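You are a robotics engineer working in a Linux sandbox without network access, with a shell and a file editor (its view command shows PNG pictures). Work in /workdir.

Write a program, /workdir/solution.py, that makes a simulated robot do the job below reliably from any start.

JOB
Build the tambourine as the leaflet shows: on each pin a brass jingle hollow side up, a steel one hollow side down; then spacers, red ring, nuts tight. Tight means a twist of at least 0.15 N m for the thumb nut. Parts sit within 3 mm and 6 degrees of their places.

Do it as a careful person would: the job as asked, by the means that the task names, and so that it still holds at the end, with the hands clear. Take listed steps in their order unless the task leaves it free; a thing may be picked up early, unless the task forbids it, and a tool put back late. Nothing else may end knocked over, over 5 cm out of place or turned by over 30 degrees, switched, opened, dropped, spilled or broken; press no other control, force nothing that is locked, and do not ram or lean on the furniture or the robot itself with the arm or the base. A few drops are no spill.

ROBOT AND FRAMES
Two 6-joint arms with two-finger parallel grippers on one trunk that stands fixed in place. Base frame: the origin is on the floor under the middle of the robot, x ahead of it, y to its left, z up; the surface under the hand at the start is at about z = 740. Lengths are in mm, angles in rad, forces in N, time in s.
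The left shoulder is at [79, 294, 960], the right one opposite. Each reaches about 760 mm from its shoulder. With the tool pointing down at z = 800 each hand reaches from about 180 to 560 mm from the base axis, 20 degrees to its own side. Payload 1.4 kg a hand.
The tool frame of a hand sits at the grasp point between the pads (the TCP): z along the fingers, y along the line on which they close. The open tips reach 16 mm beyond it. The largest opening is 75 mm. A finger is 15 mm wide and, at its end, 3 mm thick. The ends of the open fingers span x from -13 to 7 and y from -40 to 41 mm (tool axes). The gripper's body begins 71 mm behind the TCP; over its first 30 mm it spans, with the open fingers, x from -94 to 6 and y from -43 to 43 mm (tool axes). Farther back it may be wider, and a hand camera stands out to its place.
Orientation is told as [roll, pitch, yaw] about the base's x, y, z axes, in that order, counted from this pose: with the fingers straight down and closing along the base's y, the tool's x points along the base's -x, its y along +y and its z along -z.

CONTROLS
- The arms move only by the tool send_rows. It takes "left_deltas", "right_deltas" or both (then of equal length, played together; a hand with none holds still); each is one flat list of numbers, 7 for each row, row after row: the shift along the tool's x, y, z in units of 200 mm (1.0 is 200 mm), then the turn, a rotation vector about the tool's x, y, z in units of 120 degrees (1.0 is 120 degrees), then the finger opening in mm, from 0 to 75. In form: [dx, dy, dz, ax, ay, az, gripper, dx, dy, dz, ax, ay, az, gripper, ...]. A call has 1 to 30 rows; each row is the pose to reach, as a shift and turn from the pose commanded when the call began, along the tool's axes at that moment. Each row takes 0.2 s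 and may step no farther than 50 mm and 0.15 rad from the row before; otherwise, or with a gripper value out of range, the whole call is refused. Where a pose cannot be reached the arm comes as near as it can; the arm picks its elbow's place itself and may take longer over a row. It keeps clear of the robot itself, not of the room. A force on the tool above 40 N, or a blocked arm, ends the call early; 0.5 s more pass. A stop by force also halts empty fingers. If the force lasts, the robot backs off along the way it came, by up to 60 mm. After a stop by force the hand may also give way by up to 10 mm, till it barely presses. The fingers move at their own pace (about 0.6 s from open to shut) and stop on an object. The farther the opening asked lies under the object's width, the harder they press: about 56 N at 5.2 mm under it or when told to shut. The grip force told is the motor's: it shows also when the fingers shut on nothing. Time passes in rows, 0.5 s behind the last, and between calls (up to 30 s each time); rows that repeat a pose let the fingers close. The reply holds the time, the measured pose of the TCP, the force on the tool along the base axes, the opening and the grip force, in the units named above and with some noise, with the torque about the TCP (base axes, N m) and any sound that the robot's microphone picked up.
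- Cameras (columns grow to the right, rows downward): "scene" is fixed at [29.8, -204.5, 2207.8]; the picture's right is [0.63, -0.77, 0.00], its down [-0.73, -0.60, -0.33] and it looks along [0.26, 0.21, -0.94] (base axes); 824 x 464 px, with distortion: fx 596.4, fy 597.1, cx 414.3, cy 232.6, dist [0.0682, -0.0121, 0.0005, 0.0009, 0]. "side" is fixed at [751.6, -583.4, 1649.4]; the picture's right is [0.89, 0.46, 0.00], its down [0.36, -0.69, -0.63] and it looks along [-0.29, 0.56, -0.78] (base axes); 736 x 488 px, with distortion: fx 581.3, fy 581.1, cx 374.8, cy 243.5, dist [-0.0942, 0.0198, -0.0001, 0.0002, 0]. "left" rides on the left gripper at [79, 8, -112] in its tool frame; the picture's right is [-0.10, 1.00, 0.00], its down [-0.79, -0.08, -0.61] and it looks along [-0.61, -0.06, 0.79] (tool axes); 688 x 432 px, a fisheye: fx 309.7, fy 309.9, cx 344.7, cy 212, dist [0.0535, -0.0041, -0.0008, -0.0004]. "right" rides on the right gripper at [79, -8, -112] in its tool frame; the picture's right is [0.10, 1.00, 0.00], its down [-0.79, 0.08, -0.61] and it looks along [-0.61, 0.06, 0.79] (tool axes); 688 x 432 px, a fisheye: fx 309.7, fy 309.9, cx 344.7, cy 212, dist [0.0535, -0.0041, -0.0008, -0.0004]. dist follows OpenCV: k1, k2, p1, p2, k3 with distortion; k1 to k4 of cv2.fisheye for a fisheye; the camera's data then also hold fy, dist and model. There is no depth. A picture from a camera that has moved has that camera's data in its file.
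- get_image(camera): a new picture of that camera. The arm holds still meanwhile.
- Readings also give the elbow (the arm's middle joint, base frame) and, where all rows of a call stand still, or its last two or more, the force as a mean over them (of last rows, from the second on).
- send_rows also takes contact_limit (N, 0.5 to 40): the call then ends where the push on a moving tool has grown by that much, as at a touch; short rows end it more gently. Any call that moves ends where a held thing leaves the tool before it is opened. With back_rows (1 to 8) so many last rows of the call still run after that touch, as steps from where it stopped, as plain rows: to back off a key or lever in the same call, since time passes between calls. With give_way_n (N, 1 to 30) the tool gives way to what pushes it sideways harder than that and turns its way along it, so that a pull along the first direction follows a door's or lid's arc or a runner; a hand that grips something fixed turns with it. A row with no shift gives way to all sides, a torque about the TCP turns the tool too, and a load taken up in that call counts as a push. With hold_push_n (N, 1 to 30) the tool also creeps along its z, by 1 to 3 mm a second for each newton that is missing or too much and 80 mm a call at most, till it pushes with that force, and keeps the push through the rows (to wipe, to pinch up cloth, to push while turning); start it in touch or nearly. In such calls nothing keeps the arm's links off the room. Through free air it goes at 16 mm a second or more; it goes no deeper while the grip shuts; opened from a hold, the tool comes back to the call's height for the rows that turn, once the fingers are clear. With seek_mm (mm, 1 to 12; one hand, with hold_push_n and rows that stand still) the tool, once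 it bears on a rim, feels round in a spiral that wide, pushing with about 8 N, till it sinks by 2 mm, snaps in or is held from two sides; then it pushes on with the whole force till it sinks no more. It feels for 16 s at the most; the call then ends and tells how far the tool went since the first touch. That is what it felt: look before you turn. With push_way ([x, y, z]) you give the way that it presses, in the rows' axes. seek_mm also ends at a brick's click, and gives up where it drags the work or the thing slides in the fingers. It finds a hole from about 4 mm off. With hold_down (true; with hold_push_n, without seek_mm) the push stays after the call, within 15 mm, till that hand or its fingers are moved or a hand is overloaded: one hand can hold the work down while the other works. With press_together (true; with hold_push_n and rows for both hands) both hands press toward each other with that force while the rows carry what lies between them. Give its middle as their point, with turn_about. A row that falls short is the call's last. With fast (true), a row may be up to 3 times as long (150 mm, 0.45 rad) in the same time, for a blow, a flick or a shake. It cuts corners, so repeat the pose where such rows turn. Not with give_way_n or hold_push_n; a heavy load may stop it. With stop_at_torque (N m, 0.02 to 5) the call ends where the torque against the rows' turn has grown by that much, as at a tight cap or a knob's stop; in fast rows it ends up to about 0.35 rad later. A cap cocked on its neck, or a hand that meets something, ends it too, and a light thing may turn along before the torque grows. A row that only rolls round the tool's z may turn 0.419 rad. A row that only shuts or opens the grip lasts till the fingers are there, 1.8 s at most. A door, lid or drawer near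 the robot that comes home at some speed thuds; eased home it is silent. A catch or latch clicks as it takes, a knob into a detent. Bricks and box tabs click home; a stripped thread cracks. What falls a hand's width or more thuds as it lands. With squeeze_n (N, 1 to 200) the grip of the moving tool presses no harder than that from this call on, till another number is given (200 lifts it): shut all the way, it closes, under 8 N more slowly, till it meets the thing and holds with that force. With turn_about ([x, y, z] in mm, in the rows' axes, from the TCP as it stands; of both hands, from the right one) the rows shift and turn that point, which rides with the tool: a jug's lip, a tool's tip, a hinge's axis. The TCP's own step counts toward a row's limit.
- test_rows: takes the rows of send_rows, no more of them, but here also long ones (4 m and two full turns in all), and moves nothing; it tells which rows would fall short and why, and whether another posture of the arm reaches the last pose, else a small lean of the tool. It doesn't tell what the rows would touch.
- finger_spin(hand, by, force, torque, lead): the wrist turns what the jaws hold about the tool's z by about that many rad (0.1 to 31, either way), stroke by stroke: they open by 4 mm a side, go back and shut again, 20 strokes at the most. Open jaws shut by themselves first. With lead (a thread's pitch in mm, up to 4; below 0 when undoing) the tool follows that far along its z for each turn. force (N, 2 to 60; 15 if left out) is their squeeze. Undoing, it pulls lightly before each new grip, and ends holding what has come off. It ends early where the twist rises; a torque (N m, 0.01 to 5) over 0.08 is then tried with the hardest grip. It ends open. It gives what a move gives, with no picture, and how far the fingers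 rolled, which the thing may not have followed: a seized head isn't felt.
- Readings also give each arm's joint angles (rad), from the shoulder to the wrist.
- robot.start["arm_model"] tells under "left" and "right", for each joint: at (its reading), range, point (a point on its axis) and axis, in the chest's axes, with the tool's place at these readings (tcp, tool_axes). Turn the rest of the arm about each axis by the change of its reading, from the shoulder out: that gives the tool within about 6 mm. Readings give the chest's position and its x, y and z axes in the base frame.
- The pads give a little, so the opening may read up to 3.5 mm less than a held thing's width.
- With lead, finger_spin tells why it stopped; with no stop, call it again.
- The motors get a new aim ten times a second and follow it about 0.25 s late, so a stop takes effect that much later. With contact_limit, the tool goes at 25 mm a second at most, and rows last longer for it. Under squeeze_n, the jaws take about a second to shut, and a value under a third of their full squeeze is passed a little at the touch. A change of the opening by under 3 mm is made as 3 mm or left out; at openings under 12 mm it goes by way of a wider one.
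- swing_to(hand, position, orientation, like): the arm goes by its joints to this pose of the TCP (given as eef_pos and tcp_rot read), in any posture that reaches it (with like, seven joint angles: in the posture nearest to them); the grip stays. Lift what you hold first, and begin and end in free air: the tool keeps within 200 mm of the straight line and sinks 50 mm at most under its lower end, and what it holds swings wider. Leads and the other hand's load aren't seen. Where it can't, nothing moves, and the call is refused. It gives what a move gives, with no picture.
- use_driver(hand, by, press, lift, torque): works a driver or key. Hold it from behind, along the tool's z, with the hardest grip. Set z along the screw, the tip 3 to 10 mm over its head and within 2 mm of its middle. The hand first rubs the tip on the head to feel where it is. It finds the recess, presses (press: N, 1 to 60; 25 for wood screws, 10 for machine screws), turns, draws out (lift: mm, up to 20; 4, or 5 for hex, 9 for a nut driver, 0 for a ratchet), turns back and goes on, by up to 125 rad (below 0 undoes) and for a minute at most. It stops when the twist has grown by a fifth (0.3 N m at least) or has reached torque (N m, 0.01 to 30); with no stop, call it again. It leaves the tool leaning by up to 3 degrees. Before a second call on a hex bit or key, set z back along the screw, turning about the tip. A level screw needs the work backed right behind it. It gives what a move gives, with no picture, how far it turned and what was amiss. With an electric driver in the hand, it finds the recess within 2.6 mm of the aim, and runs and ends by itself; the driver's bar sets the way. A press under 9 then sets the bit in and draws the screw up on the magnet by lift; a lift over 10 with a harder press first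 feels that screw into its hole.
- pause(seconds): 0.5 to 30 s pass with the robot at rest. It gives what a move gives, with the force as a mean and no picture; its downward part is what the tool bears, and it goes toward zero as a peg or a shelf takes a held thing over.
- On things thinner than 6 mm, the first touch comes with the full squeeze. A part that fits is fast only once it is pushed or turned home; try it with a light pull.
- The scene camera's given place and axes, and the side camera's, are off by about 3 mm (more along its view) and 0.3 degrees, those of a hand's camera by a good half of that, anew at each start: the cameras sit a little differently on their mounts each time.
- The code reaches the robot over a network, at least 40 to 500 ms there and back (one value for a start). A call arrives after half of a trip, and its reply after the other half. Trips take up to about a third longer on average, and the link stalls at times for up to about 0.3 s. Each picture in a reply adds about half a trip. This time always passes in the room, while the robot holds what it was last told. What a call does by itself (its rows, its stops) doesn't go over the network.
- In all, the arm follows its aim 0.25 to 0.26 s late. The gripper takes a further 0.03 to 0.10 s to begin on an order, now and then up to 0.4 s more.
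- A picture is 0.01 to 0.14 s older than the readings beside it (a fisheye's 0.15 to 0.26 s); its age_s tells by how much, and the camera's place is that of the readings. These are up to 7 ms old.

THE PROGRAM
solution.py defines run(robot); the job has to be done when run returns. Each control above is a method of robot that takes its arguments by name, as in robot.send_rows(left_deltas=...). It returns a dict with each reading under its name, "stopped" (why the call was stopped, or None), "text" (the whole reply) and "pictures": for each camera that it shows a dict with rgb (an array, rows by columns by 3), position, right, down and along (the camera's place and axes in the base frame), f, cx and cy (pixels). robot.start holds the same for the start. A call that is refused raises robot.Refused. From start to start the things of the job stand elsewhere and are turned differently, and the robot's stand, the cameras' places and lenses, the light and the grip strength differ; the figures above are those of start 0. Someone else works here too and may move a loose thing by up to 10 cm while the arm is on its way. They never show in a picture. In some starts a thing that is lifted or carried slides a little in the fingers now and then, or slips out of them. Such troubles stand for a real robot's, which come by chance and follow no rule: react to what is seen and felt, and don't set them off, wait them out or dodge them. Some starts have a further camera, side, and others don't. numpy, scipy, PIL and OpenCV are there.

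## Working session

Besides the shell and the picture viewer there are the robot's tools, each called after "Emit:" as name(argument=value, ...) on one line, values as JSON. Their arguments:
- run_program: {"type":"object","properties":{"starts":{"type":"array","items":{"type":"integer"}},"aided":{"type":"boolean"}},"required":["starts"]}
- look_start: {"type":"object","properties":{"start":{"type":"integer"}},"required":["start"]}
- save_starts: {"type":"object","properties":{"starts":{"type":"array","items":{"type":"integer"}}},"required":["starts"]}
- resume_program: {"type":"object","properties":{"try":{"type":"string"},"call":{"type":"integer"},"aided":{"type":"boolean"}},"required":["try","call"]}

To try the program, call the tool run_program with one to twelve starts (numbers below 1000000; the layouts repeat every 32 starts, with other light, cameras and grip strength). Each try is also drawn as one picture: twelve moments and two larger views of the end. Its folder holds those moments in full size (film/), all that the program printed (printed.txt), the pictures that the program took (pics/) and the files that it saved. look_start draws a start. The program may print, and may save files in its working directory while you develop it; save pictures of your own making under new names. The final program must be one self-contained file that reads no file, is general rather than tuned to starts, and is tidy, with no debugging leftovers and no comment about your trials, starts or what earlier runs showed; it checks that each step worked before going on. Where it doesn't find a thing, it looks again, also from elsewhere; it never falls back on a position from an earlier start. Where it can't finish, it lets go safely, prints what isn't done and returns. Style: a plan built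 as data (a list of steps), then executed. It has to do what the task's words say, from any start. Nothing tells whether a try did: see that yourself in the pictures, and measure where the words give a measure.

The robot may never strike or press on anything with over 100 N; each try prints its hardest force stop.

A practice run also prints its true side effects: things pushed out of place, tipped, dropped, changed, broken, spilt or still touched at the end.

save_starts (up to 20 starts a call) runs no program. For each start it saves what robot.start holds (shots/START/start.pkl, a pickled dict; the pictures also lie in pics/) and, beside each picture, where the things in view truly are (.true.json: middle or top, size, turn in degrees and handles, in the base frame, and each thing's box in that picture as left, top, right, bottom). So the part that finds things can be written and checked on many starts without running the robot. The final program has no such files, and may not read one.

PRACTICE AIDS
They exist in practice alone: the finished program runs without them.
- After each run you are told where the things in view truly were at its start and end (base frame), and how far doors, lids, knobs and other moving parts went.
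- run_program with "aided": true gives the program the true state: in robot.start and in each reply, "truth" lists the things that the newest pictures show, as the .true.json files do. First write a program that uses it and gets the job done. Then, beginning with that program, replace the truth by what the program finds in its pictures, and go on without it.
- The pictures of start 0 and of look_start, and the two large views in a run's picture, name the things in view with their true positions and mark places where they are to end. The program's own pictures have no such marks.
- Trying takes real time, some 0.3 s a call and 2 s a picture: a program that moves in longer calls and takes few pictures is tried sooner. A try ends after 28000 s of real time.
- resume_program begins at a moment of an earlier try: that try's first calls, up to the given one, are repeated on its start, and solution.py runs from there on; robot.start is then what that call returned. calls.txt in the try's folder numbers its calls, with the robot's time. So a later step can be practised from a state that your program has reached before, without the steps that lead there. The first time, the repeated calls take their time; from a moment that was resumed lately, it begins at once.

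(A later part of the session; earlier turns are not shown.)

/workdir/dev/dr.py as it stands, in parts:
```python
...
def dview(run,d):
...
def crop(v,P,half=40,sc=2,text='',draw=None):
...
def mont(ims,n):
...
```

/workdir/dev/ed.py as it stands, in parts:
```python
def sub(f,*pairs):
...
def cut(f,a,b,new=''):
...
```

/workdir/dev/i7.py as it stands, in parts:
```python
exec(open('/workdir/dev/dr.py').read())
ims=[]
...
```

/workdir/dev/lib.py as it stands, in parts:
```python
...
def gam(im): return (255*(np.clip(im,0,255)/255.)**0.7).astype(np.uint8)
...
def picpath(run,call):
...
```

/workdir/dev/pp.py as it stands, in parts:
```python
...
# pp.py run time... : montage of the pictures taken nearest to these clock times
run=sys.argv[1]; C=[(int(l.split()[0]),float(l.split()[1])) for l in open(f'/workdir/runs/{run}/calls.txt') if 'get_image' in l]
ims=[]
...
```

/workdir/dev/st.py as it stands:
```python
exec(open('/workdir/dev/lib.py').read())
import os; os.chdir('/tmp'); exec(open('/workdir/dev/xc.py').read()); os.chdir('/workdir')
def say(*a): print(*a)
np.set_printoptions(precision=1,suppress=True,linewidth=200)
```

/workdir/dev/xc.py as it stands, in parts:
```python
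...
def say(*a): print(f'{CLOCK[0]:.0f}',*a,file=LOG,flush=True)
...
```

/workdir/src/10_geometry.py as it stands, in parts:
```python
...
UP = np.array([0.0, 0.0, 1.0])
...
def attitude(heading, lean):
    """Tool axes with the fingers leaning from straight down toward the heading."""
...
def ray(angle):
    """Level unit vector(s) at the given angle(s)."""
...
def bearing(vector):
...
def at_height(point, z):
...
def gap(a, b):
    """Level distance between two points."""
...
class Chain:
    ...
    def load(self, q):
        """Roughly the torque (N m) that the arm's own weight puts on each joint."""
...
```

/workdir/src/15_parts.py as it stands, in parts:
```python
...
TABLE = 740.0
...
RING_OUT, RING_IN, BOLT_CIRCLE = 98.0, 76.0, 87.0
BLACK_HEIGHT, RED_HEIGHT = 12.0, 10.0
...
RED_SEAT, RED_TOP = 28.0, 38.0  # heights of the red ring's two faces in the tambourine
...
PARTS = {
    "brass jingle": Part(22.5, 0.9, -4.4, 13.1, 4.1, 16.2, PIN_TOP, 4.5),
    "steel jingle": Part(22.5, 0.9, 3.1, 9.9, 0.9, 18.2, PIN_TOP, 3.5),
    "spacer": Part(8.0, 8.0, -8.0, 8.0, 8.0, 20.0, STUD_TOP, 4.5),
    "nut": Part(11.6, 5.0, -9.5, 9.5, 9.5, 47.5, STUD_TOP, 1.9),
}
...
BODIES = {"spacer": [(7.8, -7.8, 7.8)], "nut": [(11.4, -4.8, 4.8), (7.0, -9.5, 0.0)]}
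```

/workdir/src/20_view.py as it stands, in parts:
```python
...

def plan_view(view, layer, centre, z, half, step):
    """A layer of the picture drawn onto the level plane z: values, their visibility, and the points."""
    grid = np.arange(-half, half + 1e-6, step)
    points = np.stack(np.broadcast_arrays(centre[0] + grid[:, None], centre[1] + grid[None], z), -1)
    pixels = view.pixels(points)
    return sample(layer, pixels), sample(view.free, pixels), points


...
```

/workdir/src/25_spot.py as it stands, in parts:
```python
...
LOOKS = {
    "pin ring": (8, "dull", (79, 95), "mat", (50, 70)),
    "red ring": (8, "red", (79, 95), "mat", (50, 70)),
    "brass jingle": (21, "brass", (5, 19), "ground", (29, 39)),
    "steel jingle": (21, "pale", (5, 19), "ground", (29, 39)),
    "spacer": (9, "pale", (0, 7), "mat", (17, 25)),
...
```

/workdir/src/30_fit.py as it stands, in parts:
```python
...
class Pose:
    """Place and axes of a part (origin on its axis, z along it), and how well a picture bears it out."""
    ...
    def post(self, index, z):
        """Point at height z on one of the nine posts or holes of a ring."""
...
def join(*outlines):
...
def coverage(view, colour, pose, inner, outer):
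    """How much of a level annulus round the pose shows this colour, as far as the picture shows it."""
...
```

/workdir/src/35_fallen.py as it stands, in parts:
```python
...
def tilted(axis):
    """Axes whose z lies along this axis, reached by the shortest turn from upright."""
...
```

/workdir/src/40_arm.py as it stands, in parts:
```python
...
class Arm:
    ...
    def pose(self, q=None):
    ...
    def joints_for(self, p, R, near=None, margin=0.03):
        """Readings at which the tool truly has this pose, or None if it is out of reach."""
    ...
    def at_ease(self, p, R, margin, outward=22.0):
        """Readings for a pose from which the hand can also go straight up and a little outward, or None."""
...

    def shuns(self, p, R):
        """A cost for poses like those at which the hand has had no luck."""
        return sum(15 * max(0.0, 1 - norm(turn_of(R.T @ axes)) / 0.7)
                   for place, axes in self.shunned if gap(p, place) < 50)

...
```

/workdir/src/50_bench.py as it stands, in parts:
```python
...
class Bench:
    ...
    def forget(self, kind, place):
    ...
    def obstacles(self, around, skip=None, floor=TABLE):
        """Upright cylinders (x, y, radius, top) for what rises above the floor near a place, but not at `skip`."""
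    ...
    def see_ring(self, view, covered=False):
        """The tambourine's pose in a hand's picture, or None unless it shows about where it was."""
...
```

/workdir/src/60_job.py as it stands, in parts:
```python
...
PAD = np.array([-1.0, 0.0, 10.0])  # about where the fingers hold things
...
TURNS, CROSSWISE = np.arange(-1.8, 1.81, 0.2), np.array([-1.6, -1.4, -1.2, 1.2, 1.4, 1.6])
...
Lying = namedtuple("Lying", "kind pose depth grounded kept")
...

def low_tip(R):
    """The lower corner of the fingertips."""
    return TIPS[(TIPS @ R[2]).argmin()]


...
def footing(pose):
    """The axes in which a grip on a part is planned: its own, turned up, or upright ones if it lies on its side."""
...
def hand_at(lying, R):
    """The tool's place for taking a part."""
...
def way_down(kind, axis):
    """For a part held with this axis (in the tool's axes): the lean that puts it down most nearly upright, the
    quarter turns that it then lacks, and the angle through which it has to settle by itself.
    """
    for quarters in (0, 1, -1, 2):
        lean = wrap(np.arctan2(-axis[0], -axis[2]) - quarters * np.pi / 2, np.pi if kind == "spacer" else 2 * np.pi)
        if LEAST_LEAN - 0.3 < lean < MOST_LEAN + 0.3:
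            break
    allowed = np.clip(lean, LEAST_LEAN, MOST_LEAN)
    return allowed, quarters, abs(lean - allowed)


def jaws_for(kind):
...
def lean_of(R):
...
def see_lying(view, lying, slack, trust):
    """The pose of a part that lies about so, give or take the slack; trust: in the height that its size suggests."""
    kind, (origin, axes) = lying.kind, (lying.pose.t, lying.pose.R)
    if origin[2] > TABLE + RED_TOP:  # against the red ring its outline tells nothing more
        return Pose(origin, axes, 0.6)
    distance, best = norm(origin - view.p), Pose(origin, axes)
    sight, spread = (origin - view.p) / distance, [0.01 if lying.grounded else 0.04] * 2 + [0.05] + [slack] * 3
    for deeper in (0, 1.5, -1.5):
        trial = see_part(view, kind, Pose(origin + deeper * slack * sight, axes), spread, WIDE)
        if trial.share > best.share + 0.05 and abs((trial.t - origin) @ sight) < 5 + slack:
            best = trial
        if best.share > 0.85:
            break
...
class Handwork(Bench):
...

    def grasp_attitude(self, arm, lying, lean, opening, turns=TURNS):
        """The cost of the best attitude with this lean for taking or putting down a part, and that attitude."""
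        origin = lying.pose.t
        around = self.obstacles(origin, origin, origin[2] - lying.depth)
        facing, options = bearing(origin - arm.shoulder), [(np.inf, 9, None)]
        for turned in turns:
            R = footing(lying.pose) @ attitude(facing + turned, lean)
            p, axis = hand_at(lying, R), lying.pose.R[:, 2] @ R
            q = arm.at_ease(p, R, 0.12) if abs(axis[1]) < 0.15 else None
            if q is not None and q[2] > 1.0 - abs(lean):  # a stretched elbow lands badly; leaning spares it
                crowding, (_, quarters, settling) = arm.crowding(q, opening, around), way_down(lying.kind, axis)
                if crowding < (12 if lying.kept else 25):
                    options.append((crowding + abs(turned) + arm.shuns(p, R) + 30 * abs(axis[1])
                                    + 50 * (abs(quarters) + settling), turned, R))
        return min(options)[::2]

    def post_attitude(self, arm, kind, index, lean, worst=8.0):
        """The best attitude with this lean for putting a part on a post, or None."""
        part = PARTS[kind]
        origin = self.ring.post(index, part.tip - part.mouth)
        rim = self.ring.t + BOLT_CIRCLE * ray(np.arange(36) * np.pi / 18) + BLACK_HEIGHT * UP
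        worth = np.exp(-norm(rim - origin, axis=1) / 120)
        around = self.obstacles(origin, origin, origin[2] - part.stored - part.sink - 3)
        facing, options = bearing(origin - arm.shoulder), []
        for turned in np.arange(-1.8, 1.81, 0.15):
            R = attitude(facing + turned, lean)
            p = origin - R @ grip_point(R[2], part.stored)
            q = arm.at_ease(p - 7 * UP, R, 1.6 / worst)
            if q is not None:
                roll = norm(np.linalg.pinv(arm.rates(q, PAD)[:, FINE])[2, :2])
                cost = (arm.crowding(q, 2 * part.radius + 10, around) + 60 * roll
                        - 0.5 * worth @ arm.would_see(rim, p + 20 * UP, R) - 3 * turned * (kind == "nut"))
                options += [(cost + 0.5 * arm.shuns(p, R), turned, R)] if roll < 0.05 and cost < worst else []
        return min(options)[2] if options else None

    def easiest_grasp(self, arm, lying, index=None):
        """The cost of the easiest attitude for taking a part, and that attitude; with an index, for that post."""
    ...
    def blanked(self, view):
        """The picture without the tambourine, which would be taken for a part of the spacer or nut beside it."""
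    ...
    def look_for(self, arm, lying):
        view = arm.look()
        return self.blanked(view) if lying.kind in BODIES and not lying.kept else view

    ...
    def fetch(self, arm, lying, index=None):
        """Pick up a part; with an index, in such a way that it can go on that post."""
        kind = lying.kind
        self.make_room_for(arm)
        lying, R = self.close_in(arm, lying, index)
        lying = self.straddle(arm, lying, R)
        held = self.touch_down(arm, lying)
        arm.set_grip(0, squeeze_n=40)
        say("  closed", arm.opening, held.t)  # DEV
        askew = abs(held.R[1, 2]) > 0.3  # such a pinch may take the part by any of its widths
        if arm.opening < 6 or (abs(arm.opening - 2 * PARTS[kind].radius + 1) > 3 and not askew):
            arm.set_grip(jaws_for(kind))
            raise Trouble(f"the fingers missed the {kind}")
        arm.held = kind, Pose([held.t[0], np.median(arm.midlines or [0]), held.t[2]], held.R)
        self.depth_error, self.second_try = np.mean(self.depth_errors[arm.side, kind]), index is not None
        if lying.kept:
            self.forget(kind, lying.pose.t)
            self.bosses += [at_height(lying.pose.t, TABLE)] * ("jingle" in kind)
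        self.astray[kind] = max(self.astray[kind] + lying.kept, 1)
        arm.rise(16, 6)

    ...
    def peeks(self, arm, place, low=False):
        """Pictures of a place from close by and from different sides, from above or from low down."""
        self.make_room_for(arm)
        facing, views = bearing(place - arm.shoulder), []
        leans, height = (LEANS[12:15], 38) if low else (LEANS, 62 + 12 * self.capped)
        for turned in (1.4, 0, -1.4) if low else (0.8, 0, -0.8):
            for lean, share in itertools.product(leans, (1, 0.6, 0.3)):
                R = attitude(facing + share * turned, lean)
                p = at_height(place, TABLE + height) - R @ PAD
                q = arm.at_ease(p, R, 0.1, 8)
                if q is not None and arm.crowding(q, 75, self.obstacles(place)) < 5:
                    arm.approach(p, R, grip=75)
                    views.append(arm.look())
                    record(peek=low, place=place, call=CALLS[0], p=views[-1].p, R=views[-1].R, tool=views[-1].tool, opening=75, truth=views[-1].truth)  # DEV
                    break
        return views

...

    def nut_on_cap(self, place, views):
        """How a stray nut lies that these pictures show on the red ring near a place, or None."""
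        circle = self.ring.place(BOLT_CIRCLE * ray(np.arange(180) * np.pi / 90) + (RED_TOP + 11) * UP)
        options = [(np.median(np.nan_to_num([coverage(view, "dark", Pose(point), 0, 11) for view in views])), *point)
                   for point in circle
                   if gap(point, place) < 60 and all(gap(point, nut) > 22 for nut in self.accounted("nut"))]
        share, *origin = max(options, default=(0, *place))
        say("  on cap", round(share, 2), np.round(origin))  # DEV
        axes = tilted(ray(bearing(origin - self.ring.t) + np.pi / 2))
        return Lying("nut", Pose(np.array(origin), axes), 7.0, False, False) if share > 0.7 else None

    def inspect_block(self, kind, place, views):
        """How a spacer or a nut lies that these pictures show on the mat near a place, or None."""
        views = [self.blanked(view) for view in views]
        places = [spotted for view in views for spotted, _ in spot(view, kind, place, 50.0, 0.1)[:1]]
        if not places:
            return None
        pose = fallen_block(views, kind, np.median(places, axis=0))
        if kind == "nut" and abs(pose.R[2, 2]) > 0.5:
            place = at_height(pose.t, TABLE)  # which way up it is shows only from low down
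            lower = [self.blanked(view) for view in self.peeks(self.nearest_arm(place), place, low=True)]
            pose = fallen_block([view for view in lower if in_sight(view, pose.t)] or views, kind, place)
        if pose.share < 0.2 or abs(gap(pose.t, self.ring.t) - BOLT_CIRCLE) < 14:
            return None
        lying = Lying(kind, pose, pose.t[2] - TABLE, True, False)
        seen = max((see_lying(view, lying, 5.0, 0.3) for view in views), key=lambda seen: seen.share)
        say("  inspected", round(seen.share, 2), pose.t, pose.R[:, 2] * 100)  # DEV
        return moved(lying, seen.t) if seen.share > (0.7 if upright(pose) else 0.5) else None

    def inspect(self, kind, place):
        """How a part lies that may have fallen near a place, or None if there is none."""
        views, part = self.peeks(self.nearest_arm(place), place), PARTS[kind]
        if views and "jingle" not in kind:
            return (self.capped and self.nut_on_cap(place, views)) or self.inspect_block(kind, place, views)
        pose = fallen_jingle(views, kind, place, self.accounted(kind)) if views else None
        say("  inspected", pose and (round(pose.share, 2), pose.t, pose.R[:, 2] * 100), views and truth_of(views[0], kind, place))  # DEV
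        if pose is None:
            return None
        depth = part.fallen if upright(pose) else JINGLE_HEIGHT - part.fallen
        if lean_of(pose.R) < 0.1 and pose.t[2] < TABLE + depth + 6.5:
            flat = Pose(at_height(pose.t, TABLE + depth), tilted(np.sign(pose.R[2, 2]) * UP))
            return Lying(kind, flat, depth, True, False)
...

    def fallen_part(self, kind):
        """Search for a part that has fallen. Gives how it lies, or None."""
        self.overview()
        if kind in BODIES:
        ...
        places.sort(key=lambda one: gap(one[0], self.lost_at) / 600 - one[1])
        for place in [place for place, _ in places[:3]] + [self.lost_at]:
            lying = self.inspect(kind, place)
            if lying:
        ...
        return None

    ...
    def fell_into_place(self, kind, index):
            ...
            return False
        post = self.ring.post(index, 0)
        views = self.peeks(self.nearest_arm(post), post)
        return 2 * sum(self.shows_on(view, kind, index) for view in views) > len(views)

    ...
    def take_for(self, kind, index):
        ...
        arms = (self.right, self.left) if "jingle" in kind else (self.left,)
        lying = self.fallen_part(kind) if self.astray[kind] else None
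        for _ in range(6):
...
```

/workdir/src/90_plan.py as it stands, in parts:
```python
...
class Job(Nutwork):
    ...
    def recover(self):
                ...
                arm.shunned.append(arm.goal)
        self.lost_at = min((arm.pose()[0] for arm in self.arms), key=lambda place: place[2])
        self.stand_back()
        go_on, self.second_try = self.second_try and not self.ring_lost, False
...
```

```bash
cd /workdir; sed -n '/^198   block/,/^208 TROUBLE/p;/^398   block/,/^409 STEP/p;/^461   block/,/^476 TROUBLE/p' runs/047_start0/log.txt | cut -c1-200; echo; sed -n '/^201   block/,/^207 TROUBLE/p' runs/047_start29/log.txt | cut -c1-700; sed -n '/^589    contact/,$p' runs/047_start29/log.txt | grep -v "approach\|nudge" | cut -c1-170 | head -40; cat dev/pp.py; cat > /tmp/t4.py <<'E'
exec(open('/workdir/dev/dr.py').read())
ims=[]
for run,lo,hi in (('047_start0',57,81),('047_start0',147,195),('047_start9',160,175),('047_start29',59,81),('047_start29',182,192)):
    calls=[int(l.split()[0]) for l in open(f'/workdir/runs/{run}/calls.txt') if 'get_image' in l]
    cs=[c for c in calls if lo<c<=hi and 'left' in picpath(run,c)]
    cs=cs[-3:] if run!='047_start0' or lo==57 else [cs[len(cs)//2-2],cs[len(cs)//2-1],cs[-1]]
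    for c in cs:
        im=cv2.resize(gam(cv2.imread(picpath(run,c))),None,fx=.7,fy=.7); cv2.putText(im,f'{run} {c}',(2,14),0,.5,(0,255,255)); ims.append(im)
mont(ims,3)
E
python /tmp/t4.py
```

```text
198   block [48.9 46.9 39.4  0. ]
198    lying 1.0 79 [ 0.  -1.3 -0.7]
198    lying 1.0 79 [ 0.6  0.1 -0.7]
198    lying 0.0 0 [0. 0. 0.]
198   inspected 1.0 [508.   89.6 748. ] [  0.  -0. 100.]
208   approach left [ 1.2  2.8  6.5 -3.9 -1.4  1.5] [-1.9 -0.2 -2.8]
208    lying 0.0 0 [0. 0. 0.]
208 TROUBLE the spacer does not show between the fingers 
398   block [136.3 134.3 151.3   0. ]
398    lying 0.97 77 [-0.7 -0.1  0.9]
398    lying 0.89 70 [-1.4  0.6  1. ]
398    lying 0.92 73 [0.2 2.4 1.8]
398   inspected 0.97 [338.8 111.9 748. ] [ 94.  -34.2   0. ]
404   approach left [ -2.9   2.8  -3.7 -38.5   0.6  -7.3] [ 7.2 -3.7  5.6]
404    lying 1.0 6 [ 0.7  1.7 -1.1]
404   around [ 4.3 -3.6  0.2]
409   approach left [  0.4  -8.3  -4.7 -40.2  -1.   -2. ] [ 8.7 -6.8  9.5]
409 TROUBLE the left hand is held up on its way to [332. 116. 757.] 
409 STEP put a spacer on stud 3 2 call 170
461   block [135.8 133.8 149.8   0. ]
461    lying 1.0 79 [-0.5  0.   0.9]
461    lying 0.92 73 [-0.6  0.4  0.2]
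461    lying 0.86 68 [ 0.6  0.5 -0.9]
461   inspected 1.0 [338.6 111.9 748. ] [-94.   34.2   0. ]
476   approach right [-0.9 -5.9 -0.1 -6.4 17.4  5. ] [3.7 1.4 4.4]
476    lying 0.32 0 [-11.4  -1.9   0. ]
476 TROUBLE the spacer does not show between the fingers 

201   block [131.8 129.8 145.3   0. ]
201    lying 0.97 77 [ 0.  -0.7 -0.1]
201    lying 1.0 79 [-0.4  0.2  0.3]
201    lying 0.89 70 [-0.8  2.1  1.7]
201   inspected 1.0 [467.6 228.1 748. ] [100.  -0.   0.]
207 ADRIFT left stopped in row 24 (left hand): the force on the tool passed its limit at 44 N (the readings are from after the stop); the commanded pose is now the measured one 'est position: [0.1, 0.0, 959.9]\nchest axes: [[1.0, -0.0001, 0.0], [0.0001, 1.0, 0.0], [0.0, 0.0, 1.0]]\nstops so far: 1, the hardest at 44 N\nstopped in row 24 (left hand): the force on the tool passed its limit at 44 N (the readings are from after the stop); the commanded pose is now the measured one'
207 TROUBLE the left hand stopped: stopped in row 24 (left hand): the force on the tool passed its limit at 44 N (the readings are from after the stop); the commanded pose is now the measured one 
589    contact [-3.4  5.2 -7.8] 1.0 18 [0.3 0.1 0.3] depth -0.2
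597     ring 0.72 136 2 [-0.9  0.2 -0.6] [-0.   0.1  0.2]
597   seated spacer 3 0.54 43 [-0.9  5.1  0.6] brass 0.00 None
597 TROUBLE the spacer is not on post 3 
597 STEP put a spacer on stud 3 2 call 275
600 overview {'pin ring': [[349.0, 179.0]], 'red ring': [[629.0, 451.0]], 'brass jingle': [[408.0, -78.0], [428.0, -3.0], [334.0, -58.0], [354.0, 17.0], [388.0, -155.0], 
616     ring 0.76 153 1 [ 0.   0.3 -0.9] [-0.1  0.   2.7]
616   seated spacer 3 0.35 28 [-1.1 -0.3  0.1] brass 0.00 None
616     ring 0.75 93 0 [-0.4  0.3 -0.6] [-0.   0.1  0. ]
616   seated spacer 3 0.44 35 [0.9 2.7 0. ] brass 0.00 None
616     ring 0.81 71 0 [ 1.1  0.1 -0.2] [-0.1  0.  -0. ]
616   seated spacer 3 0.42 33 [-1.7  1.   0.4] brass 0.00 None
621 overview {'pin ring': [[349.0, 179.0]], 'red ring': [[629.0, 451.0]], 'brass jingle': [[408.0, -78.0], [428.0, -3.0], [334.0, -59.0], [354.0, 17.0], [388.0, -155.0], 
627   fallen [([694.0, -480.0], 0.62), ([292.0, 274.0], 0.46), ([584.0, -138.0], 0.46), ([564.0, -218.0], 0.44)]
644   block [17.6 15.6 16.2  0. ]
680   block [169.  167.  166.6   0. ]
680    lying 0.44 35 [-0.9 -1.5  1.6]
680    lying 0.29 23 [-0.1  1.2  3. ]
680    lying 0.28 22 [ 1.7 -3.2  2.1]
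680   inspected 0.44 [601.1 -26.8 748. ] [  0.  -0. 100.]
700   block [21.1 19.1 19.3  0. ]
705 overview {'pin ring': [[349.0, 179.0]], 'red ring': [[629.0, 452.0]], 'brass jingle': [[408.0, -78.0], [428.0, -3.0], [334.0, -59.0], [354.0, 17.0], [388.0, -155.0], 
728 TROUBLE no loose spacer is to be seen 
728 STEP put a spacer on stud 3 3 call 331
733 overview {'pin ring': [[349.0, 179.0]], 'red ring': [[629.0, 451.0]], 'brass jingle': [[408.0, -78.0], [428.0, -3.0], [334.0, -59.0], [354.0, 17.0], [388.0, -155.0], 
750     ring 0.78 155 1 [-0.1 -0.6 -0.6] [-0.1  0.  -0.2]
750   seated spacer 3 0.34 27 [-1.1 -0.4 -0. ] brass 0.00 None
750     ring 0.71 85 0 [-1.1 -0.  -0.6] [-0.   0.1  0. ]
750   seated spacer 3 0.52 41 [-1.6  1.6  0.6] brass 0.00 None
750     ring 0.8 82 0 [ 1.2  0.9 -0.2] [-0.1  0.1  0. ]
750   seated spacer 3 0.41 32 [-1.1  0.3  0. ] brass 0.00 None
754 overview {'pin ring': [[349.0, 179.0]], 'red ring': [[629.0, 451.0]], 'brass jingle': [[408.0, -78.0], [428.0, -3.0], [334.0, -59.0], [354.0, 17.0], [388.0, -155.0], 
760   fallen [([694.0, -480.0], 0.61), ([584.0, -138.0], 0.48), ([564.0, -220.0], 0.41), ([488.0, -154.0], 0.39)]
840 overview {'pin ring': [[349.0, 179.0]], 'red ring': [[629.0, 451.0]], 'brass jingle': [[408.0, -78.0], [428.0, -3.0], [334.0, -59.0], [354.0, 17.0], [388.0, -155.0], 
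863 TROUBLE no loose spacer is to be seen 
863 STEP put a spacer on stud 3 4 call 388
867 overview {'pin ring': [[349.0, 179.0]], 'red ring': [[629.0, 451.0]], 'brass jingle': [[408.0, -78.0], [428.0, -3.0], [333.0, -59.0], [354.0, 17.0], [388.0, -155.0], 
884     ring 0.77 154 1 [-0.4 -1.2 -0.8] [-0.1  0.   0.2]
884   seated spacer 3 0.38 30 [-3.1  2.6 -0.9] brass 0.00 None
884     ring 0.65 77 1 [-0.5  0.2 -0.3] [0.  0.1 1.1]
exec(open('/workdir/dev/lib.py').read())
# pp.py run time... : montage of the pictures taken nearest to these clock times
run=sys.argv[1]; C=[(int(l.split()[0]),float(l.split()[1])) for l in open(f'/workdir/runs/{run}/calls.txt') if 'get_image' in l]
ims=[]
for t in sys.argv[2:]:
    c=min(C,key=lambda c:abs(c[1]-float(t))); f=picpath(run,c[0]); print(c,f); ims.append(cv2.resize(gam(cv2.imread(f)),(688,432)))
if len(ims)%2: ims.append(0*ims[0])
cv2.imwrite('/tmp/a.png',np.vstack([np.hstack(ims[k:k+2]) for k in range(0,len(ims),2)]))
```

View /tmp/a.png

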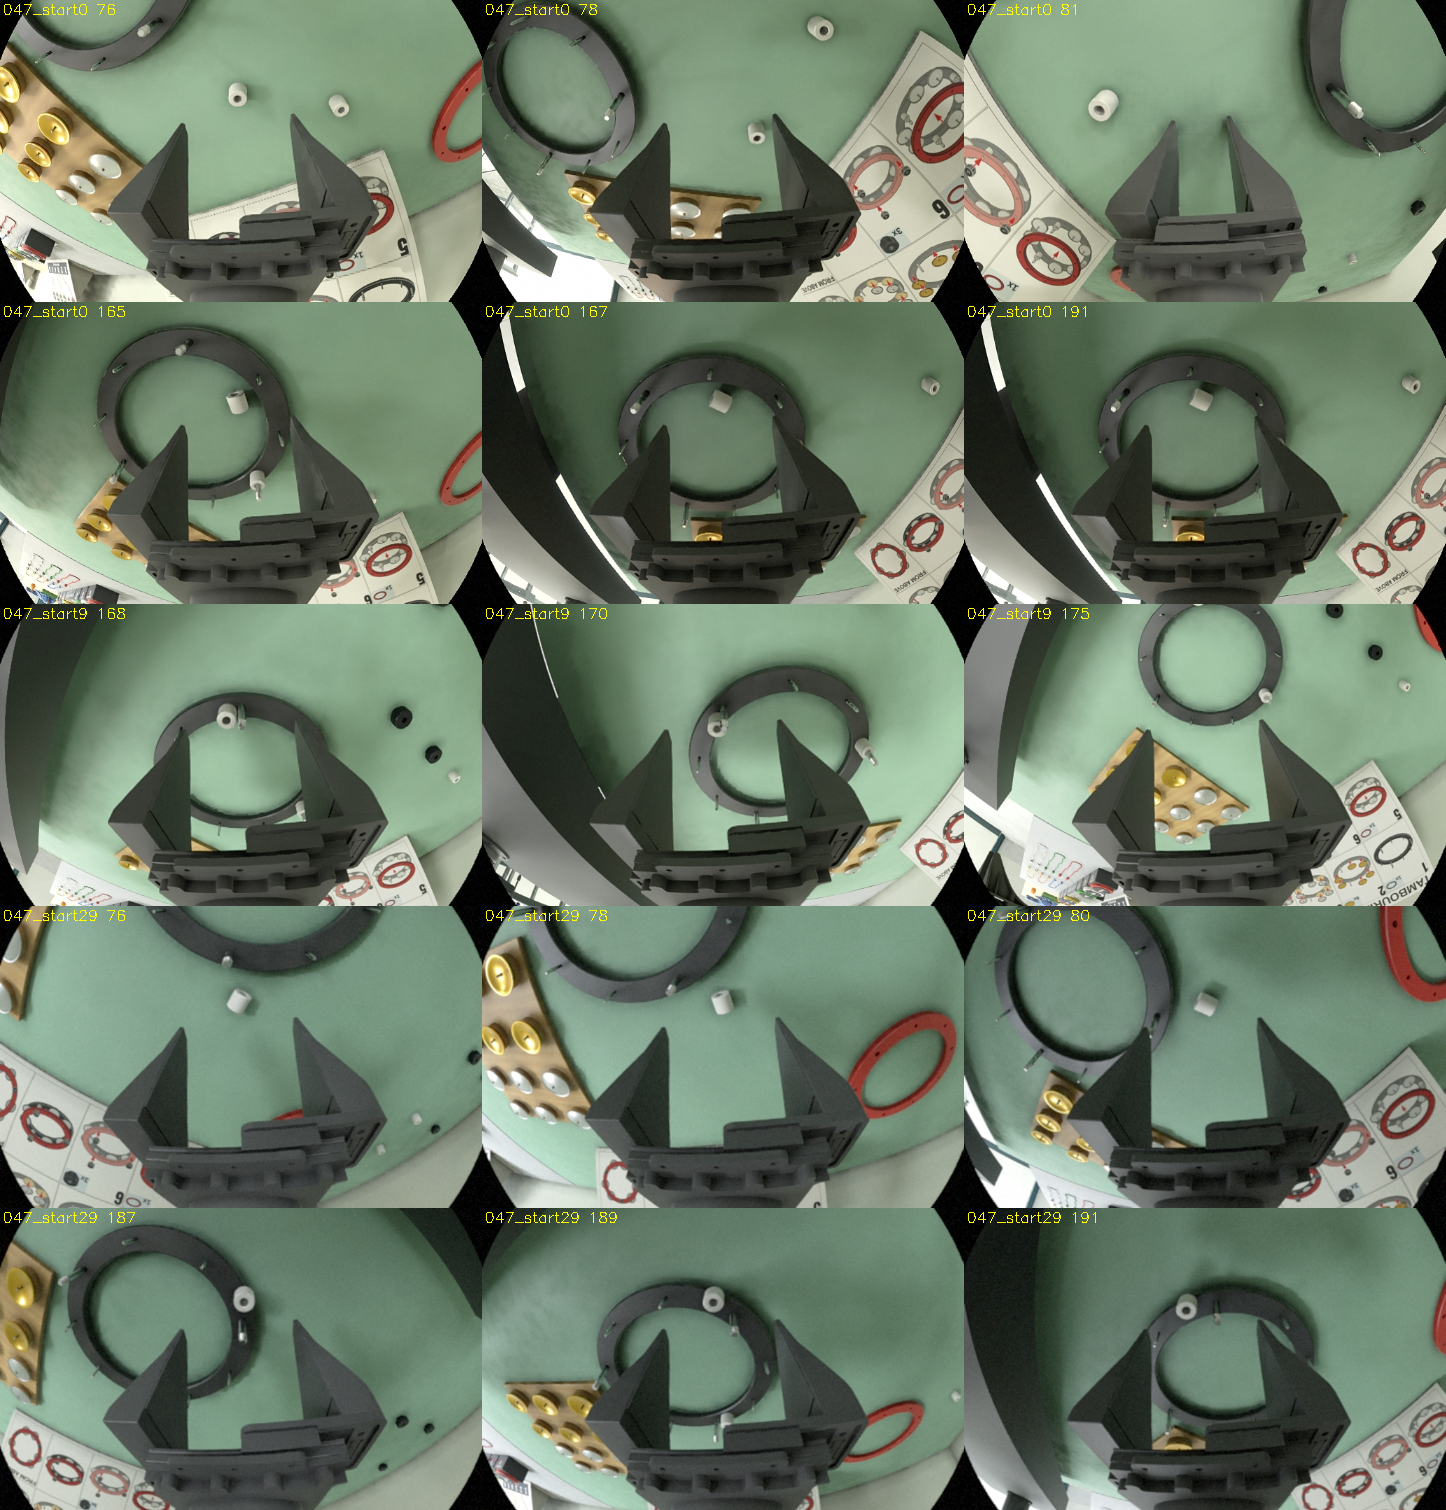

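```bash
cd /workdir; python - <<'E'
import glob,re
for f in sorted(glob.glob('runs/0[234]*_start*/log.txt')):
    L=open(f).read().split('\n'); step=''
    for i,l in enumerate(L):
        if ' STEP ' in l: step=l
        if 'TROUBLE' in l and 'left the tool' in l:
            prev=[x for x in L[max(0,i-4):i] if 'ADRIFT' not in x][-1]
            nxt=[x for x in L[i:i+60] if 'inspected' in x and 'None' not in x.split('inspected')[1][:6]][:1]
            row=re.search(r'row (\d+)',l)
            print(f.split('/')[1],step.split('STEP')[1][:32],'|',l.split()[0],'row',row and row.group(1),'|',' '.join(prev.split())[:40],'|',' '.join(nxt[0].split())[:60] if nxt else '')
E
```

```text
020_start4  bring_ring_home () 0 call 15 | 86 row 13 | 81 closed 15.0 [-0.4 -1.8 11.5] | 
031_start102  put a brass jingle on pin 4 0 c | 270 row 18 | 264 closed 43.2 [-2.1 1.5 9.5] | 
031_start104  put a steel jingle on pin 1 0 c | 412 row 6 | 408 closed 45.1 [-0.6 1.1 11.4] | 
032_start0  move the pin ring within reach  | 50 row 4 | 48 closed 21.2 | 
032_start0  move the pin ring within reach  | 74 row 6 | 70 closed 21.2 | 
032_start7  calibrate the right arm on the  | 234 row 3 | 233 closed 44.6 [-1.5 0.1 9.2] | 
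033_start0  put a spacer on stud 3 2 call 3 | 805 row 11 | 802 STEP put a spacer on stud 3 2 call 3 | 
033_start10  put a steel jingle on pin 2 0 c | 460 row 1 | 457 around 1.0 120 [ 0.6 -2. -1. ] [-1.8 | 
033_start10  put a steel jingle on pin 5 3 c | 655 row 3 | 653 around 0.99 119 [ 0.3 -0. -1. ] [-1. | 
033_start15  move the pin ring within reach  | 85 row 7 | 81 closed 21.4 | 
033_start17  put a steel jingle on pin 5 0 c | 622 row 2 | 620 around 0.92 110 [0. 0. 0.] [1. 0.5 1 | 
033_start2  move the pin ring within reach  | 58 row 13 | 53 closed 21.5 | 
033_start2  put a brass jingle on pin 2 4 c | 405 row 10 | 398 sight pin ring 0.83 172 3.1 [369.4 7 | 
033_start5  put the red ring on 0 call 359 | 899 row 5 | 895 closed 22.6 | 
033_start7  put a steel jingle on pin 7 1 c | 627 row 25 | 619 STEP put a steel jingle on pin 7 1 c | 
038_start0  brass jingle 4 0 call 110 | 273 row None | 268 closed 43.6 [-5.8 0.7 4.2] | 321 inspected (np.float64(0.84), array([289.4, 7.7, 756.7]),
038_start0  steel jingle 4 0 call 207 | 482 row None | 479 closed 45.2 [-4. -1.9 7.6] | 
038_start1  brass jingle 4 0 call 143 | 331 row None | 326 closed 43.5 [-5.4 -0.9 4.3] | 379 inspected (np.float64(0.95), array([290.3, 67.9, 746.6])
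038_start1  steel jingle 4 0 call 270 | 606 row None | 602 closed 43.9 [-6.3 -1.4 11.2] | 655 inspected (np.float64(1.0), array([517. , -97.7, 741.9])
038_start2  brass jingle 4 0 call 170 | 408 row None | 404 closed 44.8 [-6.2 2.4 4.2] | 457 inspected (np.float64(0.95), array([233.4, 119.9, 750.7]
038_start2  steel jingle 4 0 call 358 | 813 row None | 808 closed 45.4 [-8. -0.5 10.1] | 862 inspected (np.float64(0.64), array([333.4, 76.6, 745.2])
039_start0  put a brass jingle on pin 7 0 c | 334 row 24 | 327 closed 43.6 [-3.1 -0.9 2.5] | 389 inspected (np.float64(0.94), array([384.4, -7.8, 756.3])
039_start102  put a spacer on stud 0 0 call 3 | 737 row 4 | 736 hover [54.3 14.6 13.4] [ 6.3 -6.9 20 | 
039_start7  screw a nut tight on stud 0 0 c | 986 row 8 | 980 closed 22.2 [-0.7 0.7 6.2] | 
040_start3  brass jingle 2 call 163 | 539 row 3 | 537 closed 44.0 [-6.6 1. 17. ] | 600 inspected (np.float64(0.98), array([ 290.1, -261.9, 741.
040_start5  calibrate the right arm on the  | 332 row 4 | 327 approach right [ 0.7 2. 0.4 -1.7 5.1 | 
040_start7  move the pin ring within reach  | 63 row 16 | 57 closed 21.5 | 
040_start9  calibrate the right arm on the  | 322 row 13 | 315 approach right [ 0.6 1.2 -5.2 4.5 -9 | 
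041_start26  move the pin ring within reach  | 91 row 6 | 87 closed 21.2 | 
041_start58  calibrate the left arm on the p | 170 row 5 | 168 put nut [468. 464. 740.] lean 0.84 0 | 
042_start56  put a brass jingle on pin 5 0 c | 374 row 4 | 372 hover [71.3 -9.6 5.2] [ 9.2 7.6 23.6 | 438 inspected (np.float64(0.92), array([311.9, -21.4, 750. ]
042_start57  put a brass jingle on pin 8 0 c | 385 row 5 | 378 closed 43.5 [-4.3 -0.3 3.2] | 441 inspected (np.float64(0.76), array([377.4, 11.8, 748.2])
046_start154  screw a nut tight on stud 6 1 c | 1838 row 6 | 1836 around [ 5.2 -23.8 0.1] | 1894 inspected 0.6 [265.6 52.4 751.6] [-64.3 76.6 -0. ]
046_start83  put a brass jingle on pin 1 0 c | 197 row 23 | 190 closed 45.1 [-5.5 -0.9 6.1] | 251 inspected (np.float64(1.0), array([419.5, 123.3, 748.5])
```

```bash
cd /workdir; cat > /tmp/e3.py <<'E'
exec(open('/workdir/dev/ed.py').read())
sub('src/20_view.py',
('''def plan_view(''','''def gripper_points(narrow, wide):
    """Points (tool frame) throughout the space that the gripper takes while it closes from wide to narrow."""
    back, along, out = np.meshgrid(np.arange(0, 73, 8), np.linspace(0, 1, 9), np.linspace(0, 1, 4))
    finger = np.stack([7 - along * (12 + 0.86 * back), narrow / 2 + out * ((wide - narrow) / 2 + 3 + 0.27 * back),
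                       17 - back], -1).reshape(-1, 3)
    rail = np.stack(np.meshgrid(np.linspace(-94, 8, 11), np.linspace(-45, 45, 9), [-63, -100]), -1).reshape(-1, 3)
    return np.vstack([finger, finger * [1, -1, 1], rail])


def plan_view('''))
sub('src/40_arm.py',
('''    def shuns(self, p, R):''','''    def fouling(self, q, points, obstacles):
        """How deep (mm) these points of the tool would come into upright cylinders; a close reckoning."""
        x, y, z = self.point(points, q).T
        return max((np.minimum(radius - np.hypot(x - ox, y - oy), top - z).max() + 3
                    for ox, oy, radius, top in obstacles), default=0.0)

    def shuns(self, p, R):'''))
sub('src/60_job.py',
('''def low_tip(R):''','''def stray_block(lying):
    return lying.kind in BODIES and not lying.kept


def low_tip(R):'''),
('''    for quarters in (0, 1, -1, 2):
''','''    if abs(axis[1]) > 0.7:
        return 0.0, 0, 0.0
    for quarters in (0, 1, -1, 2):
'''),
("""    if origin[2] > TABLE + RED_TOP:  # against the red ring its outline tells nothing more
""","""    if stray_block(lying) and not lying.grounded:  # against the tambourine its outline tells nothing more
"""),
("return self.blanked(view) if lying.kind in BODIES and not lying.kept else view","return self.blanked(view) if stray_block(lying) else view"),
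("""        askew = abs(held.R[1, 2]) > 0.3 ""","""        askew = abs(held.R[1, 2]) > 0.3 """),
("""        if lying.kept:
            self.forget(kind, lying.pose.t)
            self.bosses += [at_height(lying.pose.t, TABLE)] * ("jingle" in kind)
        self.astray[kind] = max(self.astray[kind] + lying.kept, 1)
""","""        known = lying.kept or (kind in BODIES and any(gap(place, lying.pose.t) < 22 for place in self.loose[kind]))
        if known:
            self.forget(kind, lying.pose.t)
            self.bosses += [at_height(lying.pose.t, TABLE)] * ("jingle" in kind)
        self.astray[kind] = max(self.astray[kind] + known, 1)
"""),
("""            for lean, share in itertools.product(leans, (1, 0.6, 0.3)):
                R = attitude(facing + share * turned, lean)
                p = at_height(place, TABLE + height) - R @ PAD
""","""            for aside, lean, share in itertools.product((0, 50), leans, (1, 0.6, 0.3)):
                R = attitude(facing + share * turned, lean)
                p = at_height(place, TABLE + height) - R @ PAD + [aside * (place[0] < 260), 0, 0]
"""),
("""        if views and "jingle" not in kind:
            return (self.capped and self.nut_on_cap(place, views)) or self.inspect_block(kind, place, views)
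""","""        if views and kind in BODIES:
            return self.block_on_ring(kind, place, views) or self.inspect_block(kind, place, views)
"""),
('''    def fallen_part(self, kind):
        """Search for a part that has fallen. Gives how it lies, or None."""''','''    def fallen_part(self, kind, index):
        """Search for a part that has fallen on its way to a post. Gives how it lies, or None."""'''),
("""        for place in [place for place, _ in places[:3]] + [self.lost_at]:
""","""        post = self.ring.post(index, 0)
        for place in [place for place, _ in places[:3]] + [self.lost_at] + [post] * (gap(post, self.lost_at) > 30):
"""),
("self.fallen_part(kind) if","self.fallen_part(kind, index) if"))
cut('src/60_job.py','    def grasp_attitude(','    def post_attitude(','''    def grasp_attitude(self, arm, lying, lean, opening, turns=TURNS):
        """The cost of the best attitude with this lean for taking or putting down a part, and that attitude.

        A stray spacer or nut may lie hard by the tambourine; where nothing else fits, it is pinched by its ends.
        """
        origin, stray = lying.pose.t, stray_block(lying)
        around = self.obstacles(origin, None if stray else origin, origin[2] - lying.depth)
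        gripper = gripper_points(2 * PARTS[lying.kind].radius, opening)
        facing, options = bearing(origin - arm.shoulder), [(np.inf, 9, None)]
        for turned in turns:
            R = footing(lying.pose) @ attitude(facing + turned, lean)
            p, axis = hand_at(lying, R), lying.pose.R[:, 2] @ R
            askew = abs(axis[1]) > 0.15
            q = arm.at_ease(p, R, 0.12) if not askew or (stray and abs(axis[1]) > 0.7) else None
            if q is None or q[2] < 1.0 - abs(lean):  # a stretched elbow lands badly; leaning spares it
                continue
            crowding = arm.crowding(q, opening, [] if stray else around)
            fouling = max(arm.fouling(q, gripper, around), 0) if stray else 0
            if crowding < (12 if lying.kept else 25) and fouling < 9:
                _, quarters, settling = way_down(lying.kind, axis)
                awkward = 110 - 30 * abs(axis[1]) if askew else 30 * abs(axis[1]) + 50 * (abs(quarters) + settling)
                options.append((crowding + 5 * fouling ** 2 + abs(turned) + arm.shuns(p, R) + awkward, turned, R))
        return min(options)[::2]

''')
cut('src/60_job.py','    def nut_on_cap(','    def inspect_block(','''    def block_on_ring(self, kind, place, views):
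        """How a stray spacer or nut lies that these pictures show on top of the tambourine near a place, or None."""
        radius, top = PARTS[kind].radius, RED_TOP if self.capped else BLACK_HEIGHT
        taken = [(self.ring.post(index, 0), PARTS[kinds[-1]].radius) for index, kinds in enumerate(self.fitted)
                 if kinds and PARTS[kinds[-1]].seat > top]
        points = (BOLT_CIRCLE + np.arange(-9, 10, 3))[:, None, None] * ray(np.arange(180) * np.pi / 90)
        options = [(np.sort(np.nan_to_num([coverage(view, LOOKS[kind][1], Pose(point), 0, radius) for view in views]))
                    [-2:].mean() - 0.002 * abs(gap(point, self.ring.t) - BOLT_CIRCLE), *point)
                   for point in self.ring.place(points.reshape(-1, 3) + (top + radius) * UP)
                   if gap(point, place) < 60 and all(gap(point, post) > size + radius - 2 for post, size in taken)]
        share, *origin = max(options, default=(0, *place))
        say("  on ring", round(share, 2), np.round(origin))  # DEV
        axis = UP if kind == "spacer" else ray(bearing(origin - self.ring.t) + np.pi / 2)
        return Lying(kind, Pose(np.array(origin), tilted(axis)), radius - 4, False, False) if share > 0.75 else None

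''')
sub('src/90_plan.py',
("""        self.lost_at = min((arm.pose()[0] for arm in self.arms), key=lambda place: place[2])
""","""        lowest = min((arm.pose()[0] for arm in self.arms), key=lambda place: place[2])
        self.lost_at = lowest if lowest[2] < 910 else self.lost_at
"""))
E
python /tmp/e3.py; cat > /tmp/t5.py <<'E'
exec(open('/workdir/dev/dr.py').read())
import time
def groups(run,lo,hi):
    G=[]
    for d in pickle.load(open(f'runs/{run}/records.pkl','rb')):
        if 'peek' in d and lo<d['call']<hi and not d['peek']:
            if G and tuple(G[-1][-1]['place'])==tuple(d['place']) and d['call']-G[-1][-1]['call']<3: G[-1].append(d)
            else: G.append([d])
    return G
ims=[]
for run,st,kind,lo,hi in (('047_start9',4,'spacer',160,200),('047_start29',4,'spacer',182,240),('047_start29',3,'spacer',59,81),('047_start0',4,'spacer',147,170),('047_start17',3,'spacer',98,120),('046_start154',23,'nut',830,870)):
    J=load(None,f'runs/{run}/state_{st}.pkl')
    for g in groups(run,lo,hi):
        P=at_height(g[0]['place'],740)
        if gap(P,J.ring.t)>150: continue
        vs=[dview(run,d) for d in g]
        for v in vs: J.see_ring(v)
        t=time.time(); l=J.block_on_ring(kind,P,vs); print(run,g[0]['call'],len(vs),P,l and l.pose.t,round(time.time()-t,1))
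        if l:
            for v in vs: ims.append(crop(v,l.pose.t,50,2,'',lambda im,sc: dot(im,v,[l.pose.t],sc,(0,0,255))))
        else:
            J.peeks=lambda *a,**k: []
            l=J.inspect_block(kind,P,vs)
        if l:
            for a in J.arms:
                for idx in (None,3):
                    t=time.time(); c,R=J.easiest_grasp(a,l,idx)
                    if R is not None:
                        q=a.joints_for(hand_at(l,R),R); f=a.fouling(q,gripper_points(2*PARTS[kind].radius,jaws_for(kind)),J.obstacles(l.pose.t,None,l.pose.t[2]-l.depth))
                        print('    GRASP',a.side,idx,round(c),'lean %.2f'%lean_of(R),'axis',l.pose.R[:,2]@R*100,'foul %.1f'%f,round(time.time()-t,1))
mont(ims,6)
E
python /tmp/t5.py | grep -v "  lying\|    ring"
```

```text
  on ring 0.91 [277.  95. 760.]
047_start9 166 3 [283.9 105.1 740. ] [277.2  94.6 760. ] 0.2
    GRASP left None 1 lean 0.00 axis [   0.   -0. -100.] foul 0.1 0.1
    GRASP left 3 1 lean 0.00 axis [   0.   -0. -100.] foul 0.1 0.1
    GRASP right None 0 lean 0.00 axis [  -0.    0. -100.] foul 0.1 0.1
    GRASP right 3 0 lean 0.00 axis [  -0.    0. -100.] foul 0.1 0.1
  on ring 0.97 [277.  93. 760.]
047_start9 199 1 [280.2  96.5 740. ] [277.1  92.9 760. ] 0.1
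    GRASP left None 1 lean 0.00 axis [   0.   -0. -100.] foul 0.1 0.1
    GRASP left 3 1 lean 0.00 axis [   0.   -0. -100.] foul 0.1 0.1
    GRASP right None 0 lean 0.00 axis [  -0.    0. -100.] foul 0.1 0.1
    GRASP right 3 0 lean 0.00 axis [  -0.    0. -100.] foul 0.1 0.1
  on ring 0.94 [279. 244. 760.]
047_start29 187 3 [291.  245.4 740. ] [279.3 243.6 760. ] 0.2
    GRASP left None 4 lean 0.00 axis [  -0.    0. -100.] foul 0.9 0.2
    GRASP left 3 4 lean 0.00 axis [  -0.    0. -100.] foul 0.9 0.3
    GRASP right None 182 lean 0.84 axis [-74.5  -0.  -66.7] foul 5.7 0.9
  on ring 0.73 [420. 234. 760.]
047_start29 198 3 [454. 188. 740.] None 0.1
  on ring 0.98 [259. 190. 760.]
047_start29 219 3 [275.3 247.6 740. ] [259.1 190.  760. ] 0.2
    GRASP left None 7 lean 0.00 axis [   0.    0. -100.] foul 1.2 0.3
    GRASP left 3 7 lean 0.00 axis [   0.    0. -100.] foul 1.2 0.4
    GRASP right None 29 lean 0.42 axis [-40.8  -0.  -91.3] foul 1.9 1.0
  on ring 0.86 [419. 145. 760.]
047_start29 65 3 [435.2 201.2 740. ] [419.1 145.4 760. ] 0.2
    GRASP left None 2 lean 0.00 axis [   0.    0. -100.] foul 0.6 0.1
    GRASP left 3 2 lean 0.00 axis [   0.    0. -100.] foul 0.6 0.2
    GRASP right None 72 lean 0.72 axis [-65.9   0.  -75.2] foul 3.2 0.9
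  on ring 0.92 [413. 246. 760.]
047_start29 76 3 [468. 228. 740.] [413.2 245.6 760. ] 0.1
    GRASP left None 0 lean 0.00 axis [   0.    0. -100.] foul -0.5 0.1
    GRASP left 3 0 lean 0.00 axis [   0.    0. -100.] foul -0.5 0.1
    GRASP right None 171 lean 0.96 axis [-81.9   0.  -57.4] foul 5.3 0.8
  on ring 0.97 [246.  79. 760.]
047_start0 152 3 [274.5 119.1 740. ] [245.9  79.1 760. ] 0.1
    GRASP left None 2 lean 0.00 axis [   0.    0. -100.] foul 0.6 0.1
    GRASP left 3 2 lean 0.00 axis [   0.    0. -100.] foul 0.6 0.2
    GRASP right None 0 lean 0.00 axis [  -0.    0. -100.] foul -0.2 0.1
    GRASP right 3 0 lean 0.00 axis [  -0.    0. -100.] foul -0.2 0.1
  on ring 0.87 [347. 141. 760.]
047_start0 163 3 [340. 112. 740.] [346.8 141.5 760. ] 0.2
    GRASP left None 0 lean 0.00 axis [   0.    0. -100.] foul -0.3 0.1
    GRASP left 3 0 lean 0.00 axis [   0.    0. -100.] foul -0.3 0.1
    GRASP right None 8 lean 0.30 axis [-29.6   0.  -95.5] foul -0.3 0.4
    GRASP right 3 8 lean 0.30 axis [-29.6   0.  -95.5] foul -0.3 0.5
  on ring 0.58 [414.  11. 760.]
047_start17 104 3 [426.2  56.3 740. ] None 0.2
  block [3.8 1.8 3.9 0. ]
  on ring 0.67 [417.  38. 760.]
047_start17 115 3 [358.  46. 740.] None 0.1
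  block [105.9 103.9  93.7   0. ]
  inspected 1.0 [357.5  45.7 748. ] [  0.  -0. 100.]
    GRASP left None 0 lean 0.00 axis [   0.    0. -100.] foul -8.2 0.1
    GRASP left 3 0 lean 0.00 axis [   0.    0. -100.] foul -8.2 0.1
    GRASP right None 0 lean 0.00 axis [  -0.    0. -100.] foul -10.8 0.1
    GRASP right 3 0 lean 0.00 axis [  -0.    0. -100.] foul -10.8 0.1
  on ring 0.95 [297.  44. 790.]
046_start154 837 3 [307.  40. 740.] [297.4  44.1 789.6] 0.2
    GRASP left None 52 lean 0.00 axis [-99.8  -5.5   0. ] foul -3.5 0.4
    GRASP right None 24 lean 0.60 axis [-82.5  -4.4 -56.4] foul -3.3 0.3
  on ring 0.95 [297.  44. 790.]
046_start154 846 3 [296.  42. 740.] [297.1  44.3 789.6] 0.1
    GRASP left None 52 lean 0.00 axis [-99.9  -5.3  -0. ] foul -3.5 0.4
    GRASP right None 24 lean 0.60 axis [-82.5  -4.3 -56.4] foul -3.3 0.3
  on ring 0.33 [296.  31. 790.]
046_start154 864 3 [308.6  39.3 740. ] None 0.2
  block [32.8 32.  35.2 32.4]
  inspected 1.0 [295.5  18.1 751.6] [-50.  -86.6  -0. ]
    GRASP left None 70 lean 0.00 axis [-100.    -1.8    0. ] foul 1.9 0.4
    GRASP right None 61 lean 0.72 axis [ 74.9   8.5 -65.7] foul 2.3 0.5
```

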